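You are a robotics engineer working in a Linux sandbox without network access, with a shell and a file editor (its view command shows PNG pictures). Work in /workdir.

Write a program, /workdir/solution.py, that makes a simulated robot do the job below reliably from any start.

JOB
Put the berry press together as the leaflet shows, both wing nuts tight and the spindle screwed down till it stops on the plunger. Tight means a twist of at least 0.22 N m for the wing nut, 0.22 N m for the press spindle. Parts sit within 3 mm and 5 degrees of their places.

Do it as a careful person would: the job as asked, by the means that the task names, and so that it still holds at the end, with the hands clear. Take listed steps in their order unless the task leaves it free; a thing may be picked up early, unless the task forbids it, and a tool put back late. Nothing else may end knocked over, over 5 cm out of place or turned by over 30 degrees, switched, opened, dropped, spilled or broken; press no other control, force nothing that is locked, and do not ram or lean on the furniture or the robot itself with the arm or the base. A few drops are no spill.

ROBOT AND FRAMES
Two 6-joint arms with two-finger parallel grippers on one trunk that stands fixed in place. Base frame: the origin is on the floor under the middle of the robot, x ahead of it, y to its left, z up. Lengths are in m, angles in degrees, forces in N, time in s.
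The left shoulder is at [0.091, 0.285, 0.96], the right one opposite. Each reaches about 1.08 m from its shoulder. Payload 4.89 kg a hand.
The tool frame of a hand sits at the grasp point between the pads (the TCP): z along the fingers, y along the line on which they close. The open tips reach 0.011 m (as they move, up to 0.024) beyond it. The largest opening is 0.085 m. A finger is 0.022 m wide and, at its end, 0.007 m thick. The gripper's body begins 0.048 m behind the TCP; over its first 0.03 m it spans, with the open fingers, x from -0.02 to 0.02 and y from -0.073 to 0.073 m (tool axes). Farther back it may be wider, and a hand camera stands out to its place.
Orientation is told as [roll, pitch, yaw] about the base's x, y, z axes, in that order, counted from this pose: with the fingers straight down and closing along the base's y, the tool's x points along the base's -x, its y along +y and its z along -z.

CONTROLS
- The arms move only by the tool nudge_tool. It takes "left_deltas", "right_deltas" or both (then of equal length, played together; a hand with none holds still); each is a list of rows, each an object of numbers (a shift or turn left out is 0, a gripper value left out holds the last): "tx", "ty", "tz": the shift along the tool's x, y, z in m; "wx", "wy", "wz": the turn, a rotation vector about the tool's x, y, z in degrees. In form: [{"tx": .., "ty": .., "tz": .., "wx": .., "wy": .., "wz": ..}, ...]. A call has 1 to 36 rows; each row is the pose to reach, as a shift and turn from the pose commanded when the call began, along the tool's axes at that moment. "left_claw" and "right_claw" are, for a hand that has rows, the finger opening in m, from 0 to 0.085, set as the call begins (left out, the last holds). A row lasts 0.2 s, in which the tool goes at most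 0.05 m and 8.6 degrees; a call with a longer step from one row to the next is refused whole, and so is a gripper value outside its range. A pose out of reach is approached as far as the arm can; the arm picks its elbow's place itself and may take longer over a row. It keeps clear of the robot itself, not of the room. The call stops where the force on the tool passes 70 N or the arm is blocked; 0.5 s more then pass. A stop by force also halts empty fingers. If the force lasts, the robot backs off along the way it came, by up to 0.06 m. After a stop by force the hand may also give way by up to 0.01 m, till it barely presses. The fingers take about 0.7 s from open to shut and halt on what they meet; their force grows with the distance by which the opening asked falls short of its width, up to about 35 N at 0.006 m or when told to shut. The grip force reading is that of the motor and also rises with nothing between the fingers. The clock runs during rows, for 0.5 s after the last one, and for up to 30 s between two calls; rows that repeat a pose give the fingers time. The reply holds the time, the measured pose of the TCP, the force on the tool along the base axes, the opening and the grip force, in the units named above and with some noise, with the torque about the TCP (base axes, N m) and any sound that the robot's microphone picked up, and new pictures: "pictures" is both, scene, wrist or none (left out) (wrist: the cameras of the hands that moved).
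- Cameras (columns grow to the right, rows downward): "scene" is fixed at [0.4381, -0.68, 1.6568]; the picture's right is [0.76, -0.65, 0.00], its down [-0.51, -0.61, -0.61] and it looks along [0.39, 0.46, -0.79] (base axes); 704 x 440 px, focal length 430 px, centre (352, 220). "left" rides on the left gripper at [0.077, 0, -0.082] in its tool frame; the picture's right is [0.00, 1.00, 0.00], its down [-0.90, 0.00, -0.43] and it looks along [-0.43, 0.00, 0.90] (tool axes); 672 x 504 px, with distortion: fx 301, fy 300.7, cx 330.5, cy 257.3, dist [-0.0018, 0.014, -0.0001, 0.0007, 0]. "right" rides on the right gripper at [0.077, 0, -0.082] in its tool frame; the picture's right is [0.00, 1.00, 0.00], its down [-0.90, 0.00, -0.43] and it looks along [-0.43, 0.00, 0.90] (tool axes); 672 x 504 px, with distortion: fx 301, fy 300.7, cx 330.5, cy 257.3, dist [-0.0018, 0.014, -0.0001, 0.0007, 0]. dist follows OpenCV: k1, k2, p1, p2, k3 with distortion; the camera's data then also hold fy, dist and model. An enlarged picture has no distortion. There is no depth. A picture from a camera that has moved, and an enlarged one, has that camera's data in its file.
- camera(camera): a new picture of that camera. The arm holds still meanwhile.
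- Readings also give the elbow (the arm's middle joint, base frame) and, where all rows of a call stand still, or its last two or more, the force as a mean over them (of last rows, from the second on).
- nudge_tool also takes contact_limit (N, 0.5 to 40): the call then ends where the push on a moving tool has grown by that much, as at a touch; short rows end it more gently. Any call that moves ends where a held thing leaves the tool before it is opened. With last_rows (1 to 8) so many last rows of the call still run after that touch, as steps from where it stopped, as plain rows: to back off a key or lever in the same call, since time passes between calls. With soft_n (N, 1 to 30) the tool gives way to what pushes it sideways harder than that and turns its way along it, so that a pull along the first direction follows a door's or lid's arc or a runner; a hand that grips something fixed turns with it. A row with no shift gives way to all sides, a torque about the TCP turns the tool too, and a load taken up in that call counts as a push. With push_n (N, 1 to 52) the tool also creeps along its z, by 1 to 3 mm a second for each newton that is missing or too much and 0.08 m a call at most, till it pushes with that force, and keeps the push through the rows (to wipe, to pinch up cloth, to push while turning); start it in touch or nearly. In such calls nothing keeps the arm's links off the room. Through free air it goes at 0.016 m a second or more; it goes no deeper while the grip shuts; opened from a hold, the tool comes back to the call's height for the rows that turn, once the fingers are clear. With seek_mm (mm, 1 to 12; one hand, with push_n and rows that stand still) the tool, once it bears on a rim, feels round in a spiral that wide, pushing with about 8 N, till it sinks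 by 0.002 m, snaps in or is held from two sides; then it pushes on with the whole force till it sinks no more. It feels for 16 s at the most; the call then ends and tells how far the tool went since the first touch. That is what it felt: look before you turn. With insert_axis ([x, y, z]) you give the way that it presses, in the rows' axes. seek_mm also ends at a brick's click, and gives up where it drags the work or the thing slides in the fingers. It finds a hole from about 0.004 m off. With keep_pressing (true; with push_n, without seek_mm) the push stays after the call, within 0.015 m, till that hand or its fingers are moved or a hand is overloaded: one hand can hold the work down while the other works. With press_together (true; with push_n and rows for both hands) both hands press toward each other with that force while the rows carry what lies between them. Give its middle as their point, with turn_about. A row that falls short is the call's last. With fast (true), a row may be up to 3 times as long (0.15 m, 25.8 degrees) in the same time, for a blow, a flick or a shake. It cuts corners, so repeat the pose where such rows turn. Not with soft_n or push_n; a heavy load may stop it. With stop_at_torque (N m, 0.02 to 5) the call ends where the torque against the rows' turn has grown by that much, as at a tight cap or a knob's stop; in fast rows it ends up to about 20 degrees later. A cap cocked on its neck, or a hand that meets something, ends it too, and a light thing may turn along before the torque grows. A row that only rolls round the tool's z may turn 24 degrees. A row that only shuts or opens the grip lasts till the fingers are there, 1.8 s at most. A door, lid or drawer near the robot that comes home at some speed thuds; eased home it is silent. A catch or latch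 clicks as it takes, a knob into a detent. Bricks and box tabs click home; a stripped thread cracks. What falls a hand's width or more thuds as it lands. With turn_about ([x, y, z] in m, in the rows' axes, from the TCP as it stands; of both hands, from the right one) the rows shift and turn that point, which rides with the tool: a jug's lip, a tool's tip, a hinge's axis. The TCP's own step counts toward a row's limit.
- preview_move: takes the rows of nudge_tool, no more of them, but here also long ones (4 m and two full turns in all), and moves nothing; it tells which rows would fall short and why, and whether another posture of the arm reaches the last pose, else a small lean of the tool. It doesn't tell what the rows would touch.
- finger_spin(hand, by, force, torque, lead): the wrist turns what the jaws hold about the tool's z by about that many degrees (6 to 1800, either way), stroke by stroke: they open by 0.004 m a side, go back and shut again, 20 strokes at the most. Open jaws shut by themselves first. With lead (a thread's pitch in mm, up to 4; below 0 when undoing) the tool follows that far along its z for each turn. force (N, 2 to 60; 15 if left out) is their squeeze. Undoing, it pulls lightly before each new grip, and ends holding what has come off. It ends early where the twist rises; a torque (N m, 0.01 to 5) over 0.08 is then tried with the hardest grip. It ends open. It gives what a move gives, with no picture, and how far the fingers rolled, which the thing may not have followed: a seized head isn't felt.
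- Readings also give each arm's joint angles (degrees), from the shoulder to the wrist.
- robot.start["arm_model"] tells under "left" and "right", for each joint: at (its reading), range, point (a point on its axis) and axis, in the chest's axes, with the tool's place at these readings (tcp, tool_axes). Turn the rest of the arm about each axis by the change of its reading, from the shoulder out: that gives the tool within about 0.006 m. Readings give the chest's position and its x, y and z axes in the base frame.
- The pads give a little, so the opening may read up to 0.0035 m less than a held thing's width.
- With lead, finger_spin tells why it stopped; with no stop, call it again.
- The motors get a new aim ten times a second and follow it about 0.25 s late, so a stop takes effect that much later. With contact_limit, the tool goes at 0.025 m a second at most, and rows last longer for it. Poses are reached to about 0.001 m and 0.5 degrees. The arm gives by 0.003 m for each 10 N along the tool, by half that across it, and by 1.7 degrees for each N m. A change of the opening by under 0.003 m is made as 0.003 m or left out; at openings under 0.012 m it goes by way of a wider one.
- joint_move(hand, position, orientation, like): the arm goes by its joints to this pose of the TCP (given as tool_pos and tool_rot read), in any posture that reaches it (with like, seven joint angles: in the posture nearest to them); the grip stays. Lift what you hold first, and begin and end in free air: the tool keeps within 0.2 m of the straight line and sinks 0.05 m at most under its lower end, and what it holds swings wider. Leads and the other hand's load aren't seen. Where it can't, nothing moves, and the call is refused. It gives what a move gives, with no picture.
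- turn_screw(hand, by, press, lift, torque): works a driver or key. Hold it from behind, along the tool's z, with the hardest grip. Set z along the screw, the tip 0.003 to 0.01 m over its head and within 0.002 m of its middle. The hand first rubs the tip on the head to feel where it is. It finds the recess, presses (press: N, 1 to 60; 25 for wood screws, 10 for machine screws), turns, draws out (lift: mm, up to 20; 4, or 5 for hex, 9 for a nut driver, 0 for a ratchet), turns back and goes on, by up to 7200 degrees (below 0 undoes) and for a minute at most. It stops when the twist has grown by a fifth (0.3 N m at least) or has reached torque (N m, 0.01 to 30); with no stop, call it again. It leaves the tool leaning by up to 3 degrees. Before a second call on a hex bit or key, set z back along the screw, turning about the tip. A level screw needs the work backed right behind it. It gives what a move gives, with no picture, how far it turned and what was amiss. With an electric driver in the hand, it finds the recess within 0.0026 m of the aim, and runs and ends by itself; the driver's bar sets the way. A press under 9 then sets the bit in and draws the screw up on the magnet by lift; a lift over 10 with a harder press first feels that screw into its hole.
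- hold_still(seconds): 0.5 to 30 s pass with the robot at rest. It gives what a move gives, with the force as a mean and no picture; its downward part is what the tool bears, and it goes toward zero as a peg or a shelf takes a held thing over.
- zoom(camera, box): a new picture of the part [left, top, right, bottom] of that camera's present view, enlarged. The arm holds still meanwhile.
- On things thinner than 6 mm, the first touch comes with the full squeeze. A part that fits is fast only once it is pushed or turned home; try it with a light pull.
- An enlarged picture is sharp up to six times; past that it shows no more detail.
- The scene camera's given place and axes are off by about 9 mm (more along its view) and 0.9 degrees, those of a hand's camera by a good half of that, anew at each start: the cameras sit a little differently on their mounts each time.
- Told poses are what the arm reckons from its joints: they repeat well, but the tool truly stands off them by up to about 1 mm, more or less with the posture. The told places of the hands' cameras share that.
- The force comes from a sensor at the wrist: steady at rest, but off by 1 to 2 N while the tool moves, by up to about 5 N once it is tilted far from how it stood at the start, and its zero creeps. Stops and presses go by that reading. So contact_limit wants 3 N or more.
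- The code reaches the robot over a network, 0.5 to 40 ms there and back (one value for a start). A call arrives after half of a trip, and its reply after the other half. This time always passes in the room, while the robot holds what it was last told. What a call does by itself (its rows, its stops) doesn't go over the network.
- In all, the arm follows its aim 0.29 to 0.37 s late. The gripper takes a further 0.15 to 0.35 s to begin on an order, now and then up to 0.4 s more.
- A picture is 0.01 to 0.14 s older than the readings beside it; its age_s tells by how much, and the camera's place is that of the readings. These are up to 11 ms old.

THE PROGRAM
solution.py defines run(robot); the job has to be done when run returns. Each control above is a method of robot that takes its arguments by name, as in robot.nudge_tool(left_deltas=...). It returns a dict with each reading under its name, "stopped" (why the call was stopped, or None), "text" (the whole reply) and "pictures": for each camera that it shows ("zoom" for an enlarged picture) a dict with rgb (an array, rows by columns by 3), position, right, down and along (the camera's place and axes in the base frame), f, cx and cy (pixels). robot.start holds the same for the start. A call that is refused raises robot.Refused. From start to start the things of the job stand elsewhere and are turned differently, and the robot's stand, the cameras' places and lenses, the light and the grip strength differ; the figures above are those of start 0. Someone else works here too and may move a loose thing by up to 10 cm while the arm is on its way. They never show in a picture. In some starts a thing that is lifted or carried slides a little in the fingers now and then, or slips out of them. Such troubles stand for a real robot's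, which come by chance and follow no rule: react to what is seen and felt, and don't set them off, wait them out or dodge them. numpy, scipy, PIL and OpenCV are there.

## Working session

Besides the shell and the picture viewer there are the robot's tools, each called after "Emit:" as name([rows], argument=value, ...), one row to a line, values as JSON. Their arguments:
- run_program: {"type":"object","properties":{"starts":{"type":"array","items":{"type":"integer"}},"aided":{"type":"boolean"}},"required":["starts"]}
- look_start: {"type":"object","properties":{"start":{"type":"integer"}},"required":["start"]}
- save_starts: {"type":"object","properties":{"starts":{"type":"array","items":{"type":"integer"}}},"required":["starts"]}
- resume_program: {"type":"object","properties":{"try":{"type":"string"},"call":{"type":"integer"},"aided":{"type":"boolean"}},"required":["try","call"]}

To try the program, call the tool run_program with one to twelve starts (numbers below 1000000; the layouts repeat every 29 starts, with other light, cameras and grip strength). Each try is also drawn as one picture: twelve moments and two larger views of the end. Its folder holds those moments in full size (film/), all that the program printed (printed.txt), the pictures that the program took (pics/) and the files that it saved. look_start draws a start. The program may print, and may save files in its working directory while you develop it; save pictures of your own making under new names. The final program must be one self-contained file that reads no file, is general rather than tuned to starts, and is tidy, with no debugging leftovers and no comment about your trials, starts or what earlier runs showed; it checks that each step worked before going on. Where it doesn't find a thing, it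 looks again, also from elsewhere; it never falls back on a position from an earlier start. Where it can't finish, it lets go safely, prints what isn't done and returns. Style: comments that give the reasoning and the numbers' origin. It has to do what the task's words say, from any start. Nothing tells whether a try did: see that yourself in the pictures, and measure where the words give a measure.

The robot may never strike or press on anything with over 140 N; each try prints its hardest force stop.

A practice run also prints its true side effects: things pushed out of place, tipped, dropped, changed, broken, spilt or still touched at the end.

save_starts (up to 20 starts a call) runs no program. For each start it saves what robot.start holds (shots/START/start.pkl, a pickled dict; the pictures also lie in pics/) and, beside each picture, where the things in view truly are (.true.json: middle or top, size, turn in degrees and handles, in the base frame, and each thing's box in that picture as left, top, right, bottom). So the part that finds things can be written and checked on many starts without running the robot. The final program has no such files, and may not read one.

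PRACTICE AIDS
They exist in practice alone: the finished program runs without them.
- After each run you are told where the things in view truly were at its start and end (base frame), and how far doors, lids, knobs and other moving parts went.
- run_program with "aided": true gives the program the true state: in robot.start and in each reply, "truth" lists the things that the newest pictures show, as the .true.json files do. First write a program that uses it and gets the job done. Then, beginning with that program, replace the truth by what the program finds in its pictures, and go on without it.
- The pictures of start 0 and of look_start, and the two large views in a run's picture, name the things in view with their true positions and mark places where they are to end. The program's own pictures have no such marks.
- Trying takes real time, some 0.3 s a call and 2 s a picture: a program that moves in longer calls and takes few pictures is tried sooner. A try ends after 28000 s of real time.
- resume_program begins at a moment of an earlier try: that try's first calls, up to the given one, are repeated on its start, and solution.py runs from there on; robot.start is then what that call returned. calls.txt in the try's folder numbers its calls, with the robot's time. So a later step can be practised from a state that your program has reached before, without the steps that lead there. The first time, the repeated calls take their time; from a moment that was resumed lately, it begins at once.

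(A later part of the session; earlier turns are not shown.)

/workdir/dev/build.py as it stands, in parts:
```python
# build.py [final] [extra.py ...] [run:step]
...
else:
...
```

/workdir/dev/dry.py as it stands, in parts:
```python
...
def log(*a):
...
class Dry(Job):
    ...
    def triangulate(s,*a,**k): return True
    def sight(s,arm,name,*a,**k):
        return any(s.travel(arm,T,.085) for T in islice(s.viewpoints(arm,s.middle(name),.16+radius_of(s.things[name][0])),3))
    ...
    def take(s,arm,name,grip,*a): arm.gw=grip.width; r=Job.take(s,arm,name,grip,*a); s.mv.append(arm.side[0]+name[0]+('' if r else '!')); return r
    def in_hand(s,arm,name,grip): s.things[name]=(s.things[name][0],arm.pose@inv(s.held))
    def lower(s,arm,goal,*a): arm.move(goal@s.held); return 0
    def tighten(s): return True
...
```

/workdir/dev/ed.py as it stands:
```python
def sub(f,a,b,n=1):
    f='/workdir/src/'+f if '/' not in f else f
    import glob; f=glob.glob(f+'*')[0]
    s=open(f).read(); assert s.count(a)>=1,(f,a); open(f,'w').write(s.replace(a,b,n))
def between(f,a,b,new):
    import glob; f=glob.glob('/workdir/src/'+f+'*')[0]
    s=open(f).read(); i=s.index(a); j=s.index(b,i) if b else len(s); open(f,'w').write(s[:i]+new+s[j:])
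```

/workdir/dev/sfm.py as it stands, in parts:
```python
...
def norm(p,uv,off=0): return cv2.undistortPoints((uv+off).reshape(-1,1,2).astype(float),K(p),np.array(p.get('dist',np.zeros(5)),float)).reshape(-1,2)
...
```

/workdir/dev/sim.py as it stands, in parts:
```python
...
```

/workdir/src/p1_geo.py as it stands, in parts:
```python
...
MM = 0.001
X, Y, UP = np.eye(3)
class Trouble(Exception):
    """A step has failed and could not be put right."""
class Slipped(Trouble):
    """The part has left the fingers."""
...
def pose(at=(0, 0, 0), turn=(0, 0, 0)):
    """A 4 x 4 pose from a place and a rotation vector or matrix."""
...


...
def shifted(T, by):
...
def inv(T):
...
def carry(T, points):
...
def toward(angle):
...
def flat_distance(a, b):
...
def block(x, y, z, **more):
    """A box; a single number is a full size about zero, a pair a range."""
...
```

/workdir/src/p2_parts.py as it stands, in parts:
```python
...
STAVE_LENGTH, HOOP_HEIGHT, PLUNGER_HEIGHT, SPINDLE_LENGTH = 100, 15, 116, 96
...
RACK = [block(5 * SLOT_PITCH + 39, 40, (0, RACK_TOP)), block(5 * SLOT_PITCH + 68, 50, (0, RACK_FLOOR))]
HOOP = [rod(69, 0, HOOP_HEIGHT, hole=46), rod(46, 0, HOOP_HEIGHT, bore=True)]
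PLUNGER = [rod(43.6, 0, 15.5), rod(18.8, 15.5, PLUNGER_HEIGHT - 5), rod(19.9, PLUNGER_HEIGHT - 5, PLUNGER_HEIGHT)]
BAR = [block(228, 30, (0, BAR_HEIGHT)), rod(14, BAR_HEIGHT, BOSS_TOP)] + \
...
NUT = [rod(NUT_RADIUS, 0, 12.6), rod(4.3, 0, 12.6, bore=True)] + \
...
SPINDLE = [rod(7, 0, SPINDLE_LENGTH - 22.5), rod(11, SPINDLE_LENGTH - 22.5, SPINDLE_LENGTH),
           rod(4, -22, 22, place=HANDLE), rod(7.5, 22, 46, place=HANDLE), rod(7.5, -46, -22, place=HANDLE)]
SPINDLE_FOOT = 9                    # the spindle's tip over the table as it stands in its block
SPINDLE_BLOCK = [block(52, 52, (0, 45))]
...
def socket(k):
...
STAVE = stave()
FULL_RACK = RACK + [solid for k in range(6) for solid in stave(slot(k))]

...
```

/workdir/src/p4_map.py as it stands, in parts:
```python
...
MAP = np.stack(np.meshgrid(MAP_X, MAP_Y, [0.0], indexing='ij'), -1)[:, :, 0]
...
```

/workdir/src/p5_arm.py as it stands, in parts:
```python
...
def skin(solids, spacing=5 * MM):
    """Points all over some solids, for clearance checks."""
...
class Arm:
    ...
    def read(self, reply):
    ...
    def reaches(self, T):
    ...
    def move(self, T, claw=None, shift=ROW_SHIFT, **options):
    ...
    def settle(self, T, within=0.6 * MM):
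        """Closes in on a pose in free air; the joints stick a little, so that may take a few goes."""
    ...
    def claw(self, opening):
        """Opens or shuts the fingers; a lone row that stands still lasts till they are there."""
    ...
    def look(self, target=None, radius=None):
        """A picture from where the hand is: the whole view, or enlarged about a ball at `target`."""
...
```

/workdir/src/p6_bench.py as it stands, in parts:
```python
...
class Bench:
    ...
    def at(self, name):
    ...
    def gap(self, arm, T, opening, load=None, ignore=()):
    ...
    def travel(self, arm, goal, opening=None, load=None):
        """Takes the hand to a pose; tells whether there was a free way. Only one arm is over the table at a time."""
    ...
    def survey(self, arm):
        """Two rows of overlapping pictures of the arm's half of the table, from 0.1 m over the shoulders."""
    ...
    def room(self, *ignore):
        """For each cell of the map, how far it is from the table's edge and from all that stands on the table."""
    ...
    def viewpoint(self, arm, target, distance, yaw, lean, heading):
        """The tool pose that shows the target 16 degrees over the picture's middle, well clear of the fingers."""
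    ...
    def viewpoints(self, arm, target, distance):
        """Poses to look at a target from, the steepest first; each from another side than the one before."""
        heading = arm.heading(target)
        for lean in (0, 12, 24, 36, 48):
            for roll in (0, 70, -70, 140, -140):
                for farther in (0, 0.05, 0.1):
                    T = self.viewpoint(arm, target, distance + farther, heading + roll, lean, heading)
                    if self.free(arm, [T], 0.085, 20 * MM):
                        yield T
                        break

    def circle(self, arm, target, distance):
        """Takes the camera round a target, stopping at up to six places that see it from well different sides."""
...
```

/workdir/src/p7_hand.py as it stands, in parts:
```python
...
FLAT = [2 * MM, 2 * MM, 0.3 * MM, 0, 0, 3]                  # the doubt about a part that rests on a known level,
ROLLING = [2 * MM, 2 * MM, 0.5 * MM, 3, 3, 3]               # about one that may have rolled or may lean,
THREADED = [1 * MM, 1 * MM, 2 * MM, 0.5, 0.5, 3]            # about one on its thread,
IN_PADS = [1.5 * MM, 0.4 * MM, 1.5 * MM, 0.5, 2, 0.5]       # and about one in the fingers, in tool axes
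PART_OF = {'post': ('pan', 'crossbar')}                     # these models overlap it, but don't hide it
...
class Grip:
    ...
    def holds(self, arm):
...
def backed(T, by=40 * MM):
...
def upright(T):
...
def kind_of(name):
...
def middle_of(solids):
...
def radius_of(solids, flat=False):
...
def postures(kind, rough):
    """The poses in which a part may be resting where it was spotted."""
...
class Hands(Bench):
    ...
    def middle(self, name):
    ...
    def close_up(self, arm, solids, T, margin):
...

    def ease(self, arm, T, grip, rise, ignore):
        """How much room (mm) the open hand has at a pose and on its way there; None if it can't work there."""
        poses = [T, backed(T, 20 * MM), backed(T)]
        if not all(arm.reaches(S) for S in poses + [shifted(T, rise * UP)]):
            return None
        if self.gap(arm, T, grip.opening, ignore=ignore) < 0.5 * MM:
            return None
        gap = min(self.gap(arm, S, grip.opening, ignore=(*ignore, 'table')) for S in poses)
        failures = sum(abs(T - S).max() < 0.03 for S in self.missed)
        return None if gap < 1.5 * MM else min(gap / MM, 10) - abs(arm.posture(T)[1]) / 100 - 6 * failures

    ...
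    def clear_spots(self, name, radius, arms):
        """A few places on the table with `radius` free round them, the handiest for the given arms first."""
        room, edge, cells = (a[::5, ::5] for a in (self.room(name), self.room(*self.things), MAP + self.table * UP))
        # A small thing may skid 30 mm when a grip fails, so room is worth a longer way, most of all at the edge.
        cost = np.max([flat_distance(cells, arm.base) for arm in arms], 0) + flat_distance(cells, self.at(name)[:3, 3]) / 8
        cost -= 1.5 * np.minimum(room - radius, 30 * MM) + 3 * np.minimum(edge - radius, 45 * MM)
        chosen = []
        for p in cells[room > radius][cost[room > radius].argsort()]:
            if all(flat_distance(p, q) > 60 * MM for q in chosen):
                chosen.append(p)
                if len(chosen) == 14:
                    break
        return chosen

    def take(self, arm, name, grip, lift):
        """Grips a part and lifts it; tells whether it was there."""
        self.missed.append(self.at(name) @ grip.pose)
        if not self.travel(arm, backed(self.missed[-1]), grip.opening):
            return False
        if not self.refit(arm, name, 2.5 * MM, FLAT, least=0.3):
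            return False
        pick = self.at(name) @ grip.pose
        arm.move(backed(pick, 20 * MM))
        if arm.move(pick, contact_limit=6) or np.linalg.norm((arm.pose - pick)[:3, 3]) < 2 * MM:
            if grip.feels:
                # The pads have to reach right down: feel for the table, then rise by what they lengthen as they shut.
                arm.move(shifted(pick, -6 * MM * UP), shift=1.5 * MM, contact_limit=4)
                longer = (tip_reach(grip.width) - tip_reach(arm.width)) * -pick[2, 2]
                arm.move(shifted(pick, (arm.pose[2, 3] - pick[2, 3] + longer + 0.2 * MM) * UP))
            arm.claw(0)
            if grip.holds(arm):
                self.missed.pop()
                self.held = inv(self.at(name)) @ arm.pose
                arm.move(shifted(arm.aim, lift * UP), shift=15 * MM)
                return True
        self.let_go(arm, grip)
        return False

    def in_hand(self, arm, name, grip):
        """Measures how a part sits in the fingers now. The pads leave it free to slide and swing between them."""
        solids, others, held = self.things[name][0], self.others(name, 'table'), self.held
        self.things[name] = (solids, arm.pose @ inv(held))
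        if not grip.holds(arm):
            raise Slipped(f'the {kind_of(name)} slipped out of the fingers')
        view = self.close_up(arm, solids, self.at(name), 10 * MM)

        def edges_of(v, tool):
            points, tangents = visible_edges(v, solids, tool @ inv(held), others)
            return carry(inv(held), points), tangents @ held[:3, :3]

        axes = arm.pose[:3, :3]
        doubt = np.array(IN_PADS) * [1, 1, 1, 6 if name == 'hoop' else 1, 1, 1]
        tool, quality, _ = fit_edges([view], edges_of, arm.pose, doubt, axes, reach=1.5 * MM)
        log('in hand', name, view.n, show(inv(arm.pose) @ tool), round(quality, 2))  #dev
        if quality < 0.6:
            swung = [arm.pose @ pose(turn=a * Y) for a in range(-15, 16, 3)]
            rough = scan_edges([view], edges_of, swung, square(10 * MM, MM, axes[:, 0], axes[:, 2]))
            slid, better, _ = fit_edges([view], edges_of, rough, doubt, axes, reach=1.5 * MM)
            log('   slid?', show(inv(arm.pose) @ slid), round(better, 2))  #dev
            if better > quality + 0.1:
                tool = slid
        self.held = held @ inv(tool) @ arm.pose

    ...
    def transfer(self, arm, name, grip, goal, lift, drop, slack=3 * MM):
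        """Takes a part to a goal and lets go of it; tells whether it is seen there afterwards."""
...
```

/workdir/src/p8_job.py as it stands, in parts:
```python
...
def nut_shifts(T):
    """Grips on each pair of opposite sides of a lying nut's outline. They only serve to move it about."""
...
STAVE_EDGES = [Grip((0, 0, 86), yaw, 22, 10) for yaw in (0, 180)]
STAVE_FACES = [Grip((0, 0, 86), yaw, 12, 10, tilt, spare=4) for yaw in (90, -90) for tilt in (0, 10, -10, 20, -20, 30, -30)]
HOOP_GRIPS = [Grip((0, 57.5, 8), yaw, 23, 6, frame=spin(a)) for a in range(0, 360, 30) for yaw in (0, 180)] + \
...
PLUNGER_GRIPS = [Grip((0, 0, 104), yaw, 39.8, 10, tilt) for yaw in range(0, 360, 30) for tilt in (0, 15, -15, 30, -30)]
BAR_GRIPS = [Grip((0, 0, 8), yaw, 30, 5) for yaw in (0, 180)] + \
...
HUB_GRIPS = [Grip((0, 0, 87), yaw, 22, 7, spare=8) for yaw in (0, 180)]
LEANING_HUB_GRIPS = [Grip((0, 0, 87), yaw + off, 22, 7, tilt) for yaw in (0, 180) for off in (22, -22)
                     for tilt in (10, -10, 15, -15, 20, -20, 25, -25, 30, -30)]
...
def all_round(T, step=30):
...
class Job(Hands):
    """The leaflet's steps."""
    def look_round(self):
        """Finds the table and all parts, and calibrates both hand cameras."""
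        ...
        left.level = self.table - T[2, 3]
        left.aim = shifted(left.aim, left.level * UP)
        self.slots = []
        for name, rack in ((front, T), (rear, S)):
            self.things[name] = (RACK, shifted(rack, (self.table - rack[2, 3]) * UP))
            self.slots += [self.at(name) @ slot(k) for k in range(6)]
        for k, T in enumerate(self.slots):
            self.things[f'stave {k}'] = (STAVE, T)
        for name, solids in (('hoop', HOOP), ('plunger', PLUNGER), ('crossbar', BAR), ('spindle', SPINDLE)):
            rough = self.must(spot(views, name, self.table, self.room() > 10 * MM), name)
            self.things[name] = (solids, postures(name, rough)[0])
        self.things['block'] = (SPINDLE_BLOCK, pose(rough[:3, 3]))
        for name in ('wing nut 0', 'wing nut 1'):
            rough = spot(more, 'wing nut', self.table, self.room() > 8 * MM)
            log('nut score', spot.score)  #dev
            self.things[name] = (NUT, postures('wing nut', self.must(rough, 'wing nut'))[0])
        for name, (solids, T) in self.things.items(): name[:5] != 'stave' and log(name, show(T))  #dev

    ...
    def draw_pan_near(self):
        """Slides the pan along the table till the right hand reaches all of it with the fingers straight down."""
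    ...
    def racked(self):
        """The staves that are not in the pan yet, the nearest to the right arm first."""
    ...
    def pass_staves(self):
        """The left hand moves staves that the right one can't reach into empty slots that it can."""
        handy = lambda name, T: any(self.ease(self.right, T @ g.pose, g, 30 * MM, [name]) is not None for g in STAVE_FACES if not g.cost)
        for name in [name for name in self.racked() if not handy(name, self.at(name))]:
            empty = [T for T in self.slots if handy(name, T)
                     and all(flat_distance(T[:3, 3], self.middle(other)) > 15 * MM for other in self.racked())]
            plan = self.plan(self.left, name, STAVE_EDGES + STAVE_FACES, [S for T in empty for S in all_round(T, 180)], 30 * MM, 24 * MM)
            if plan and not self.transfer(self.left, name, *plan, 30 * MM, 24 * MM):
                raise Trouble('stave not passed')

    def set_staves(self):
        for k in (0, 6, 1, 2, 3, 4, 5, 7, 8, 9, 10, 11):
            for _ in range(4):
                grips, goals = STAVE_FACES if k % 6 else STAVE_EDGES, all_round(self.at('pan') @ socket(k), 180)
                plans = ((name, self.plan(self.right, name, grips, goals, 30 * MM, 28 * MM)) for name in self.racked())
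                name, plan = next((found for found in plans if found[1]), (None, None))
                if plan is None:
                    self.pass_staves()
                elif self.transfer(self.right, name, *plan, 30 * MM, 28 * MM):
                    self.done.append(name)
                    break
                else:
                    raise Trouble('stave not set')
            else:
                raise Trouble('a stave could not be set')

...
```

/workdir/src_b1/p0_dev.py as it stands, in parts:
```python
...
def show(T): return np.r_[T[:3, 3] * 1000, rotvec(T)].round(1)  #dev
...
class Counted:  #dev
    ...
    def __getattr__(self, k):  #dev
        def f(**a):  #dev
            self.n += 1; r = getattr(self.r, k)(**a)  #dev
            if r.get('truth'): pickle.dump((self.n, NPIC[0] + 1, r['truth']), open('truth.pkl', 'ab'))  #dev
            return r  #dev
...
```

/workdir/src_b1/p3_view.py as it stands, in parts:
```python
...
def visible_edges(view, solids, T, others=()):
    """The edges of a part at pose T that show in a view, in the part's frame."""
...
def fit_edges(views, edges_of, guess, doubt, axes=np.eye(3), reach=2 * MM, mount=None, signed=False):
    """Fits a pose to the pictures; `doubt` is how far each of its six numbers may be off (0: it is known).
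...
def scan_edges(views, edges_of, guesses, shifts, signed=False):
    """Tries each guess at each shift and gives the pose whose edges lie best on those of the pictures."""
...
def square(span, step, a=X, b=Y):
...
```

```bash
cd /workdir; cat > /tmp/e11.py <<'EOF'
exec(open('/workdir/dev/ed.py').read())
between('p7','    def sight(','    def ease(','''    def nearest(self, point):
        return min((self.right, self.left), key=lambda arm: flat_distance(point, arm.base))

    def spot(self, views, name, allowed=True):
        """Where the pictures suggest that a part stands, clear of all that is known; or None."""
        own = (name, 'block') if name == 'spindle' else (name,)
        return spot(views, kind_of(name), self.table, allowed & (self.room(*own) > 6 * MM), self.others('table', *own))

    def sight(self, name, within=0.14):
        """Looks for a part that stands near where it was, from up to three sides; tells whether it is there."""
        solids, kind = self.things[name][0], kind_of(name)
        last = self.middle(name)
        arm, others = self.nearest(last), self.others(name, 'table')
        edges_of = lambda v, S: visible_edges(v, solids, S, others)
        for T in islice(self.viewpoints(arm, last, 0.16 + radius_of(solids)), 3):
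            if not self.travel(arm, T, 0.085):
                continue
            rough = self.spot([arm.look()], name, flat_distance(MAP, last) < within)
            if rough is None:
                continue
            guesses = postures(kind, rough)
            view = self.close_up(arm, solids, guesses[0], 15 * MM)
            T = scan_edges([view], edges_of, guesses, square(9 * MM, 1.5 * MM))
            T, quality, _ = fit_edges([view], edges_of, T, ROLLING if kind == 'wing nut' else FLAT)
            shown = len(edges_of(view, T)[0]) / (1 + len(visible_edges(view, solids, T)[0]))
            log('sight', name, view.n, show(rough)[:2], show(T), 'from last', ((rough[:3, 3] - last)[:2] * 1000).round(), round(quality, 2), round(shown, 2))  #dev
            if quality > 0.42 and shown > 0.6:
                self.things[name] = (solids, T)
                return True
        return False

    def search(self, name, views):
        """Tries the likeliest places for a part in pictures of the table, till a close look confirms one."""
        allowed = True
        for _ in range(6):
            rough = self.spot(views, name, allowed)
            if rough is None:
                break
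            log('candidate', name, show(rough)[:2], round(spot.score, 2))  #dev
            self.things[name] = (SOLIDS[kind_of(name)], postures(kind_of(name), rough)[0])
            if self.sight(name, 40 * MM):
                return True
            allowed = allowed & (flat_distance(MAP, rough[:3, 3]) > 40 * MM)
        return False

    def locate(self, name):
        """Measures a loose part afresh, as it may have been moved; if need be the whole table is searched."""
        if not (self.sight(name) or self.search(name, self.survey(self.left) + self.survey(self.right))):
            raise Trouble(f'the {kind_of(name)} was not found')

''')
sub('p2',"FULL_RACK = RACK","SOLIDS = {'stave': STAVE, 'hoop': HOOP, 'plunger': PLUNGER, 'crossbar': BAR, 'wing nut': NUT, 'spindle': SPINDLE}\nFULL_RACK = RACK")
between('p8',"        for name, solids in (('hoop', HOOP)","        for name, (solids, T) in self.things.items(): name","""        # Till the rest is known, the hands keep above the tallest of it, as if the table were that much higher.
        outline, T = self.things['table']
        self.things['table'] = (outline, shifted(T, PLUNGER_HEIGHT * MM * UP))
        for name in ('hoop', 'crossbar', 'plunger', 'spindle', 'wing nut 0', 'wing nut 1'):
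            if not (self.search(name, views + more) or self.search(name, self.survey(left) + self.survey(right))):
                raise Trouble(f'the {kind_of(name)} was not found')
            if name == 'spindle':
                self.things['block'] = (SPINDLE_BLOCK, shifted(upright(self.at(name)), -SPINDLE_FOOT * MM * UP))
        self.things['table'] = (outline, T)
""")
sub('p6',"                for farther in (0, 0.05, 0.1):\n                    T = self.viewpoint(arm, target, distance + farther, heading + roll, lean, heading)","                for farther in (0, 0.05, 0.1, 0.15):\n                    T = self.viewpoint(arm, target, distance + farther, heading + roll, lean, heading)")
sub('p7',"        for p in cells[room > radius][cost[room > radius].argsort()]:","        fit = (room > radius) & (edge > max(radius, 50 * MM))\n        for p in cells[fit][cost[fit].argsort()]:")
between('p7','    def in_hand(','    def lower(','''    def in_hand(self, arm, name, doubt, slides=(0,)):
        """Measures how a part sits in the fingers; it may have slid out of them by any of the `slides`."""
        solids, others, held = self.things[name][0], self.others(name, 'table', 'block'), self.held
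        view = self.close_up(arm, solids, arm.pose @ inv(held), 10 * MM)

        def edges_of(v, tool):
            points, tangents = visible_edges(v, solids, tool @ inv(held), others)
            return carry(inv(held), points), tangents @ held[:3, :3]

        # Each millimetre of slide has to be paid for by a slightly better fit.
        fits = [(*fit_edges([view], edges_of, backed(arm.pose, -slide), doubt, arm.pose[:3, :3], 1.2 * MM)[:2], slide) for slide in slides]
        tool, quality, _ = max(fits, key=lambda fit: fit[1] - 0.006 * fit[2] / MM)
        log('in hand', name, view.n, show(inv(arm.pose) @ tool), *[round(f[1], 2) for f in fits])  #dev
        if quality > 0.3:
            self.held = held @ inv(tool) @ arm.pose

    def check_grip(self, arm, name, grip):
        if not grip.holds(arm):
            raise Slipped(f'the {kind_of(name)} slipped out of the fingers')

    def bring(self, arm, name, grip, goal):
        """Carries the held part to a pose in free air and lines it up there."""
        self.check_grip(arm, name, grip)
        solids, T = self.things.pop(name)
        try:
            arrived = self.travel(arm, goal @ self.held, load=carry(inv(self.held), skin(solids)))
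        finally:
            self.things[name] = (solids, arm.pose @ inv(self.held))
        if not arrived:
            raise Trouble(f'there is no free way for the {kind_of(name)}')
        self.check_grip(arm, name, grip)
        self.in_hand(arm, name, CARRIED, np.arange(0, 9, 2) * MM)
        arm.settle(goal @ self.held)

''')
sub('p7',"IN_PADS = [1.5 * MM, 0.4 * MM, 1.5 * MM, 0.5, 2, 0.5]       # and about one in the fingers, in tool axes",
"GRIPPED = [1.2 * MM, 0.4 * MM, 0.4 * MM, 0.5, 0.7, 0.5]     # about one just gripped, in tool axes,\nCARRIED = [0.4 * MM, 0.3 * MM, 1.0 * MM, 1.0, 1.0, 0.5]     # and about one carried since")
sub('p7',"""                arm.move(shifted(arm.aim, lift * UP), shift=15 * MM)
                return True""","""                arm.move(shifted(arm.aim, lift * UP), shift=15 * MM)
                if grip.holds(arm):
                    self.in_hand(arm, name, GRIPPED)
                return True""")
sub('p7',"""            if not grip.holds(arm):
                raise Slipped(f'the {kind_of(name)} slipped out of the fingers')
            if short < slack:""","""            self.check_grip(arm, name, grip)
            if short < slack:""")
sub('p8',"self.transfer(self.left, name, *plan, 30 * MM, 24 * MM)","self.transfer(self.left, name, *plan, 30 * MM, 24 * MM, 9 * MM)")
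sub('p8',"self.transfer(self.right, name, *plan, 30 * MM, 28 * MM)","self.transfer(self.right, name, *plan, 30 * MM, 28 * MM, 12 * MM)")
EOF
python /tmp/e11.py; sed -i 's/def sight(s,arm,name,\*a,\*\*k):/def sight(s,name,*a,**k):\n        arm=s.nearest(s.middle(name))/; s/s.sight(s.right,.pan.)/s.sight("pan")/; s/def in_hand(s,arm,name,grip): .*/def in_hand(s,*a): pass/' dev/dry.py
cat > dev/x_drop.py <<'EOF'

def run(robot):
    robot = Counted(robot); job = Job(robot); job.done = []; rng = np.random.default_rng(int(abs(robot.start['right_tool_pos'][0]) * 1e4))
    job.look_round(); job.draw_pan_near(); out = []; arm = job.right
    KEY = dict(stave='stave', hoop='hoop', plunger='plunger', crossbar='crossbar', spindle='spindle'); last = [None]
    def known(): return {n: ([d.__dict__ for d in s], T) for n, (s, T) in job.things.items()}
    def drop(arm, name, grip, lift, where, top):
        if not job.take(arm, name, grip, lift): log('NOT TAKEN', name); return
        solids, T = job.things.pop(name); load = carry(inv(job.held), skin(solids)); T = arm.pose @ inv(job.held)
        for _ in range(200):
            p = where(); G = pose([*p[:2], 0], rng.uniform(-40, 40) * UP) @ shifted(T, -T[:3, 3]); G = shifted(G, (job.table + rng.uniform(.015, top) - carry(G, skin(solids))[:, 2].min()) * UP)
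            S = G @ job.held
            if job.room(*job.things).flat[flat_distance(MAP, p).argmin()] > .1 and arm.reaches(S) and job.gap(arm, S, grip.opening, load) > .008:
                try:
                    if job.travel(arm, S, load=load): break
                except Slipped: log('natural slip'); break
        G = arm.pose @ inv(job.held); arm.claw(grip.opening); job.held = None; arm.move(backed(arm.aim, .03))
        log('DROP', name, show(G)); P = np.r_[carry(G, middle_of(solids))[:2], job.table + .03]; rec = dict(name=name, G=G, things=known(), table=job.table, top=job.top, wide=[], close=[])
        tab = job.things['table']; job.things['table'] = (tab[0], shifted(tab[1], .1 * UP)); a = job.nearest(P); seen = []
        for _ in job.circle(a, P, .3):
            v = a.look(); rec['wide'].append(v.n); seen += robot.truth
        c = [t for t in seen if kind_of(name).split()[-1] in t['name']]
        c = [t for t in c if all(np.linalg.norm(np.array(t['centre']) - job.middle(n)) > .008 for n in job.things if kind_of(n) == kind_of(name))]
        if c:
            t = min(c, key=lambda t: flat_distance(t['centre'], P)); rec['truth'] = t; P = np.array(t['centre']); log('  truth', t['centre'], t['yaw'], t['tilt']); r = radius_of(solids) + .02
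        else: r = .11
        a = job.nearest(P)
        for _ in job.circle(a, P, .2 + radius_of(solids)): rec['close'].append(a.look(P, r).n)
        job.things['table'] = tab
        job.things[name] = ([block(60, 60, (-20, 20))], pose(P)) if not c else ([block(*[1000 * s for s in t['size'][:2]], 1000 * (t['foot_top_z'][1] - t['foot_top_z'][0]))], pose(P, t['yaw'] * UP)); job.done.append(name)
        pickle.dump(rec, open('drops.pkl', 'ab'))
    pan = job.at('pan')[:3, 3]; near = lambda r0, r1: lambda: pan + rng.uniform(r0, r1) * toward(rng.uniform(0, 360))
    def anyplan(name, grips, lift):
        for a in (job.right, job.left):
            g = [g for g in sorted(grips, key=lambda g: g.cost) if job.ease(a, job.at(name) @ g.pose, g, lift, (name,)) is not None]
            if g: return a, name, g[0], lift
    for k in (0, 6, 1, 2):
        grips, goals = STAVE_FACES if k % 6 else STAVE_EDGES, all_round(job.at('pan') @ socket(k), 180)
        name, plan = next(((n, p) for n in job.racked() for p in [job.plan(arm, n, grips, goals, .03, .028)] if p), (None, None))
        try:
            if plan and job.transfer(arm, name, *plan, .03, .028, .012): job.done.append(name)
        except Trouble as e: log('TROUBLE', e); job.done.append(name); arm.claw(.03)
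    for name, where, top in [('wing nut 0', near(.075, .11), .23), ('wing nut 1', near(.13, .22), .23), (0, near(.04, .11), .08), (0, near(.13, .2), .08), (0, lambda: job.slots[rng.integers(12)][:3, 3] + rng.uniform(0, .06) * toward(rng.uniform(0, 360)), .06), (0, near(.1, .15), .08),
                             ('spindle', near(.15, .3), .23), ('plunger', near(.17, .3), .16), ('hoop', near(.12, .3), .2), ('crossbar', near(.1, .3), .23)]:
        try:
            name = name or job.racked()[0]; kind = kind_of(name)
            if kind != 'stave': job.locate(name)
            grips = dict(stave=STAVE_FACES, hoop=HOOP_GRIPS, plunger=PLUNGER_GRIPS, crossbar=BAR_GRIPS, spindle=HUB_GRIPS + LEANING_HUB_GRIPS).get(kind) or nut_shifts(job.at(name))
            p = anyplan(name, grips, .042)
            if p: drop(*p, where, top)
        except Trouble as e: log('TROUBLE', name, e)
EOF
python - <<'EOF'
exec(open('/workdir/dev/ed.py').read())
sub('p0',"            if r.get('truth'): pickle","            self.truth = r.get('truth') or []  #dev\n            if r.get('truth'): pickle")
EOF
(OMP_NUM_THREADS=1 timeout 570 python dev/dry.py 22 28 25 > /tmp/d1.txt 2>&1 &  OMP_NUM_THREADS=1 timeout 570 python dev/dry.py 26 13 6 > /tmp/d2.txt 2>&1; wait); cat /tmp/d1.txt /tmp/d2.txt;  python dev/build.py dev/x_drop.py
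```

```text
22 None 0 ok +++++++++++-+rh rp rc lw rw rw lw rw rw rs {'rows': 2454.5, 'calls': 269} 137s
28 None 0 ok ++++++++++--++rh rp rc lw rw lw rw rs {'rows': 2296.0, 'calls': 252} 91s
25 None 0 ok ++++++---+++---+++rh rp rc lw lw rw lw rw rs {'rows': 2716.0, 'calls': 312} 131s
26 None 0 ok +++++++++++-+rh rp rc lw lw rw rw rw rw rs {'rows': 2374.0, 'calls': 274} 163s
13 None 0 ok +++++++++---+++rh rp rc lw rw lw rw rs {'rows': 2354.0, 'calls': 272} 108s
6 None 0 ok ++++++++++--++rh rp rc lw rw rw lw rw rw rs {'rows': 2566.5, 'calls': 285} 168s
1764 lines
```

Emit:
run_program(starts=[3,4,5,11], aided=true)

```text
start 3: the program ran to its end; ended at 1037 s after 536 calls; force stops 0; side effects: none; picture: runs/027_start3/film.png
truly, at the start (base frame, m): press pan middle [0.768, -0.177, 0.846], turned -74.0 degrees; oak stave middle [0.7, 0.2, 0.798], turned -90.0 degrees; oak stave middle [0.7, 0.162, 0.798], turned -90.0 degrees; oak stave middle [0.7, 0.124, 0.798], turned -90.0 degrees; oak stave middle [0.7, 0.086, 0.798], turned -90.0 degrees; oak stave middle [0.7, 0.048, 0.798], turned -90.0 degrees; oak stave middle [0.7, 0.01, 0.798], turned -90.0 degrees; oak stave middle [0.82, 0.2, 0.798], turned -90.0 degrees; oak stave middle [0.82, 0.162, 0.798], turned -90.0 degrees; oak stave middle [0.82, 0.124, 0.798], turned -90.0 degrees; oak stave middle [0.82, 0.086, 0.798], turned -90.0 degrees; oak stave middle [0.82, 0.048, 0.798], turned -90.0 degrees; oak stave middle [0.82, 0.01, 0.798], turned -90.0 degrees; wooden plunger middle [0.705, -0.616, 0.798], turned -144.0 degrees; top hoop middle [0.725, -0.446, 0.747], turned -74.0 degrees; crossbar middle [0.863, -0.545, 0.753], turned -88.0 degrees
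truly, at the end (base frame, m): press pan middle [0.768, -0.177, 0.846], turned -74.0 degrees; oak stave middle [0.807, 0.101, 0.778], turned -87.0 degrees; oak stave middle [0.701, -0.142, 0.83], turned -61.0 degrees; oak stave middle [0.837, -0.187, 0.83], turned -14.0 degrees; oak stave middle [0.823, -0.212, 0.83], turned -44.0 degrees; oak stave middle [0.767, -0.118, 0.83], turned -74.0 degrees; oak stave middle [0.797, -0.228, 0.83], turned 106.0 degrees; oak stave middle [0.82, 0.2, 0.798], turned -90.0 degrees; oak stave middle [0.82, 0.162, 0.798], turned -90.0 degrees; oak stave middle [0.82, 0.124, 0.798], turned -90.0 degrees; oak stave middle [0.821, 0.082, 0.798], turned -90.0 degrees; oak stave middle [0.829, -0.092, 0.791], turned -123.0 degrees; oak stave middle [0.84, -0.287, 0.746], turned 146.0 degrees; wooden plunger middle [0.748, -0.484, 0.772], turned -28.0 degrees; top hoop middle [0.689, -0.275, 0.786], turned -70.0 degrees; crossbar middle [0.974, -0.32, 0.753], turned -114.0 degrees

start 4: the program ran to its end; ended at 962 s after 499 calls; force stops 0; side effects: none; picture: runs/027_start4/film.png
truly, at the start (base frame, m): press pan middle [0.731, -0.112, 0.846], turned -8.0 degrees; oak stave middle [0.7, 0.3, 0.798], turned -90.0 degrees; oak stave middle [0.7, 0.262, 0.798], turned -90.0 degrees; oak stave middle [0.7, 0.224, 0.798], turned -90.0 degrees; oak stave middle [0.7, 0.186, 0.798], turned -90.0 degrees; oak stave middle [0.7, 0.148, 0.798], turned -90.0 degrees; oak stave middle [0.7, 0.11, 0.798], turned -90.0 degrees; oak stave middle [0.82, 0.3, 0.798], turned -90.0 degrees; oak stave middle [0.82, 0.262, 0.798], turned -90.0 degrees; oak stave middle [0.82, 0.224, 0.798], turned -90.0 degrees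; oak stave middle [0.82, 0.186, 0.798], turned -90.0 degrees; oak stave middle [0.82, 0.148, 0.798], turned -90.0 degrees; oak stave middle [0.82, 0.11, 0.798], turned -90.0 degrees; wooden plunger middle [0.725, -0.587, 0.798], turned 3.0 degrees; top hoop middle [0.678, -0.366, 0.747], turned -110.0 degrees; crossbar middle [0.845, -0.457, 0.753], turned -78.0 degrees
truly, at the end (base frame, m): press pan middle [0.731, -0.112, 0.846], turned -8.0 degrees; oak stave middle [0.675, 0.043, 0.775], turned 116.0 degrees; oak stave middle [0.835, 0.021, 0.751], turned -113.0 degrees; oak stave middle [0.768, -0.052, 0.83], turned -128.0 degrees; oak stave middle [0.786, -0.075, 0.83], turned -158.0 degrees; oak stave middle [0.677, -0.089, 0.83], turned 172.0 degrees; oak stave middle [0.789, -0.105, 0.83], turned 173.0 degrees; oak stave middle [0.82, 0.3, 0.798], turned -90.0 degrees; oak stave middle [0.82, 0.262, 0.798], turned -90.0 degrees; oak stave middle [0.82, 0.224, 0.798], turned -90.0 degrees; oak stave middle [0.82, 0.186, 0.798], turned -90.0 degrees; oak stave middle [0.692, 0.233, 0.816], turned -121.0 degrees; oak stave middle [0.805, -0.31, 0.746], turned 150.0 degrees; wooden plunger middle [0.744, -0.658, 0.798], turned 5.0 degrees; top hoop middle [0.697, -0.354, 0.747], turned -98.0 degrees; crossbar middle [0.817, -0.32, 0.765], turned -101.0 degrees

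start 5: the program ran to its end; ended at 909 s after 470 calls; force stops 0; side effects: none; picture: runs/027_start5/film.png
truly, at the start (base frame, m): press pan middle [0.856, -0.278, 0.846], turned 95.0 degrees; oak stave middle [0.75, 0.15, 0.798], turned -90.0 degrees; oak stave middle [0.75, 0.112, 0.798], turned -90.0 degrees; oak stave middle [0.75, 0.074, 0.798], turned -90.0 degrees; oak stave middle [0.75, 0.036, 0.798], turned -90.0 degrees; oak stave middle [0.75, -0.002, 0.798], turned -90.0 degrees; oak stave middle [0.75, -0.04, 0.798], turned -90.0 degrees; oak stave middle [0.87, 0.15, 0.798], turned -90.0 degrees; oak stave middle [0.87, 0.112, 0.798], turned -90.0 degrees; oak stave middle [0.87, 0.074, 0.798], turned -90.0 degrees; oak stave middle [0.87, 0.036, 0.798], turned -90.0 degrees; oak stave middle [0.87, -0.002, 0.798], turned -90.0 degrees; oak stave middle [0.87, -0.04, 0.798], turned -90.0 degrees; wooden plunger middle [0.723, -0.651, 0.798], turned -105.0 degrees; top hoop middle [0.733, -0.492, 0.747], turned 0.0 degrees; crossbar middle [0.874, -0.632, 0.753], turned 74.0 degrees
truly, at the end (base frame, m): press pan middle [0.856, -0.278, 0.846], turned 95.0 degrees; oak stave middle [0.793, 0.057, 0.79], turned -94.0 degrees; oak stave middle [1.013, -0.274, 0.746], turned 176.0 degrees; oak stave middle [0.79, -0.255, 0.83], turned -25.0 degrees; oak stave middle [0.808, -0.233, 0.83], turned -55.0 degrees; oak stave middle [0.836, -0.222, 0.83], turned -85.0 degrees; oak stave middle [0.87, 0.15, 0.798], turned -90.0 degrees; oak stave middle [0.87, 0.112, 0.798], turned -90.0 degrees; oak stave middle [0.87, 0.074, 0.798], turned -90.0 degrees; oak stave middle [0.87, 0.036, 0.798], turned -90.0 degrees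; oak stave middle [0.855, -0.402, 0.746], turned -114.0 degrees; oak stave middle [0.753, -0.416, 0.751], turned 82.0 degrees; wooden plunger middle [1.028, -0.392, 0.772], turned -131.0 degrees; top hoop middle [0.731, -0.491, 0.747], turned 0.0 degrees; crossbar middle [0.919, -0.593, 0.755], turned 108.0 degrees; wing nut middle [0.945, 0.005, 0.749], turned 44.0 degrees

start 11: the program ran to its end; ended at 1009 s after 509 calls; force stops 0; side effects: none; picture: runs/027_start11/film.png
truly, at the start (base frame, m): press pan middle [0.898, -0.128, 0.846], turned -90.0 degrees; oak stave middle [0.75, 0.25, 0.798], turned -90.0 degrees; oak stave middle [0.75, 0.212, 0.798], turned -90.0 degrees; oak stave middle [0.75, 0.174, 0.798], turned -90.0 degrees; oak stave middle [0.75, 0.136, 0.798], turned -90.0 degrees; oak stave middle [0.75, 0.098, 0.798], turned -90.0 degrees; oak stave middle [0.75, 0.06, 0.798], turned -90.0 degrees; oak stave middle [0.87, 0.25, 0.798], turned -90.0 degrees; oak stave middle [0.87, 0.212, 0.798], turned -90.0 degrees; oak stave middle [0.87, 0.174, 0.798], turned -90.0 degrees; oak stave middle [0.87, 0.136, 0.798], turned -90.0 degrees; oak stave middle [0.87, 0.098, 0.798], turned -90.0 degrees; oak stave middle [0.87, 0.06, 0.798], turned -90.0 degrees; wooden plunger middle [0.721, -0.438, 0.798], turned -75.0 degrees; top hoop middle [0.876, -0.362, 0.747], turned -3.0 degrees; crossbar middle [0.801, -0.618, 0.753], turned 118.0 degrees
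truly, at the end (base frame, m): press pan middle [0.787, -0.17, 0.846], turned -88.0 degrees; oak stave middle [0.834, 0.07, 0.746], turned 163.0 degrees; oak stave middle [0.891, -0.155, 0.83], turned -116.0 degrees; oak stave middle [0.852, -0.197, 0.83], turned 152.0 degrees; oak stave middle [0.831, -0.218, 0.83], turned -58.0 degrees; oak stave middle [0.799, -0.113, 0.83], turned -88.0 degrees; oak stave middle [0.804, -0.227, 0.83], turned 92.0 degrees; oak stave middle [0.87, 0.25, 0.798], turned -90.0 degrees; oak stave middle [0.87, 0.212, 0.798], turned -90.0 degrees; oak stave middle [0.87, 0.174, 0.798], turned -90.0 degrees; oak stave middle [0.87, 0.136, 0.798], turned -90.0 degrees; oak stave middle [0.724, -0.204, 0.786], turned 110.0 degrees; oak stave middle [0.95, -0.185, 0.78], turned -98.0 degrees; wooden plunger middle [0.838, -0.46, 0.806], turned -92.0 degrees; top hoop middle [0.877, -0.36, 0.747], turned -3.0 degrees; crossbar middle [0.807, 0.091, 0.759], turned 90.0 degrees
```

```bash
cd /workdir; ls; wc -l src/*; ls runs | tail -20; cat dev/x_drop.py
```

```text
dev
pics
runs
shots
solution.py
src
src_b1
src_old
start0
v
   40 src/p0_dev.py
  181 src/p1_geo.py
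   70 src/p2_parts.py
  193 src/p3_view.py
   98 src/p4_map.py
  194 src/p5_arm.py
  236 src/p6_bench.py
  300 src/p7_hand.py
  401 src/p8_job.py
 1713 total
025_start0
025_start1
025_start10
025_start2
025_start6
025_start7
025_start8
025_start9
026_start0
026_start1
026_start10
026_start2
026_start6
026_start7
026_start8
026_start9
027_start11
027_start3
027_start4
027_start5

def run(robot):
    robot = Counted(robot); job = Job(robot); job.done = []; rng = np.random.default_rng(int(abs(robot.start['right_tool_pos'][0]) * 1e4))
    job.look_round(); job.draw_pan_near(); out = []; arm = job.right
    KEY = dict(stave='stave', hoop='hoop', plunger='plunger', crossbar='crossbar', spindle='spindle'); last = [None]
    def known(): return {n: ([d.__dict__ for d in s], T) for n, (s, T) in job.things.items()}
    def drop(arm, name, grip, lift, where, top):
        if not job.take(arm, name, grip, lift): log('NOT TAKEN', name); return
        solids, T = job.things.pop(name); load = carry(inv(job.held), skin(solids)); T = arm.pose @ inv(job.held)
        for _ in range(200):
            p = where(); G = pose([*p[:2], 0], rng.uniform(-40, 40) * UP) @ shifted(T, -T[:3, 3]); G = shifted(G, (job.table + rng.uniform(.015, top) - carry(G, skin(solids))[:, 2].min()) * UP)
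            S = G @ job.held
            if job.room(*job.things).flat[flat_distance(MAP, p).argmin()] > .1 and arm.reaches(S) and job.gap(arm, S, grip.opening, load) > .008:
                try:
                    if job.travel(arm, S, load=load): break
                except Slipped: log('natural slip'); break
        G = arm.pose @ inv(job.held); arm.claw(grip.opening); job.held = None; arm.move(backed(arm.aim, .03))
        log('DROP', name, show(G)); P = np.r_[carry(G, middle_of(solids))[:2], job.table + .03]; rec = dict(name=name, G=G, things=known(), table=job.table, top=job.top, wide=[], close=[])
        tab = job.things['table']; job.things['table'] = (tab[0], shifted(tab[1], .1 * UP)); a = job.nearest(P); seen = []
        for _ in job.circle(a, P, .3):
            v = a.look(); rec['wide'].append(v.n); seen += robot.truth
        c = [t for t in seen if kind_of(name).split()[-1] in t['name']]
        c = [t for t in c if all(np.linalg.norm(np.array(t['centre']) - job.middle(n)) > .008 for n in job.things if kind_of(n) == kind_of(name))]
        if c:
            t = min(c, key=lambda t: flat_distance(t['centre'], P)); rec['truth'] = t; P = np.array(t['centre']); log('  truth', t['centre'], t['yaw'], t['tilt']); r = radius_of(solids) + .02
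        else: r = .11
        a = job.nearest(P)
        for _ in job.circle(a, P, .2 + radius_of(solids)): rec['close'].append(a.look(P, r).n)
        job.things['table'] = tab
        job.things[name] = ([block(60, 60, (-20, 20))], pose(P)) if not c else ([block(*[1000 * s for s in t['size'][:2]], 1000 * (t['foot_top_z'][1] - t['foot_top_z'][0]))], pose(P, t['yaw'] * UP)); job.done.append(name)
        pickle.dump(rec, open('drops.pkl', 'ab'))
    pan = job.at('pan')[:3, 3]; near = lambda r0, r1: lambda: pan + rng.uniform(r0, r1) * toward(rng.uniform(0, 360))
    def anyplan(name, grips, lift):
        for a in (job.right, job.left):
            g = [g for g in sorted(grips, key=lambda g: g.cost) if job.ease(a, job.at(name) @ g.pose, g, lift, (name,)) is not None]
            if g: return a, name, g[0], lift
    for k in (0, 6, 1, 2):
        grips, goals = STAVE_FACES if k % 6 else STAVE_EDGES, all_round(job.at('pan') @ socket(k), 180)
        name, plan = next(((n, p) for n in job.racked() for p in [job.plan(arm, n, grips, goals, .03, .028)] if p), (None, None))
        try:
            if plan and job.transfer(arm, name, *plan, .03, .028, .012): job.done.append(name)
        except Trouble as e: log('TROUBLE', e); job.done.append(name); arm.claw(.03)
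    for name, where, top in [('wing nut 0', near(.075, .11), .23), ('wing nut 1', near(.13, .22), .23), (0, near(.04, .11), .08), (0, near(.13, .2), .08), (0, lambda: job.slots[rng.integers(12)][:3, 3] + rng.uniform(0, .06) * toward(rng.uniform(0, 360)), .06), (0, near(.1, .15), .08),
                             ('spindle', near(.15, .3), .23), ('plunger', near(.17, .3), .16), ('hoop', near(.12, .3), .2), ('crossbar', near(.1, .3), .23)]:
        try:
            name = name or job.racked()[0]; kind = kind_of(name)
            if kind != 'stave': job.locate(name)
            grips = dict(stave=STAVE_FACES, hoop=HOOP_GRIPS, plunger=PLUNGER_GRIPS, crossbar=BAR_GRIPS, spindle=HUB_GRIPS + LEANING_HUB_GRIPS).get(kind) or nut_shifts(job.at(name))
            p = anyplan(name, grips, .042)
            if p: drop(*p, where, top)
        except Trouble as e: log('TROUBLE', name, e)
```

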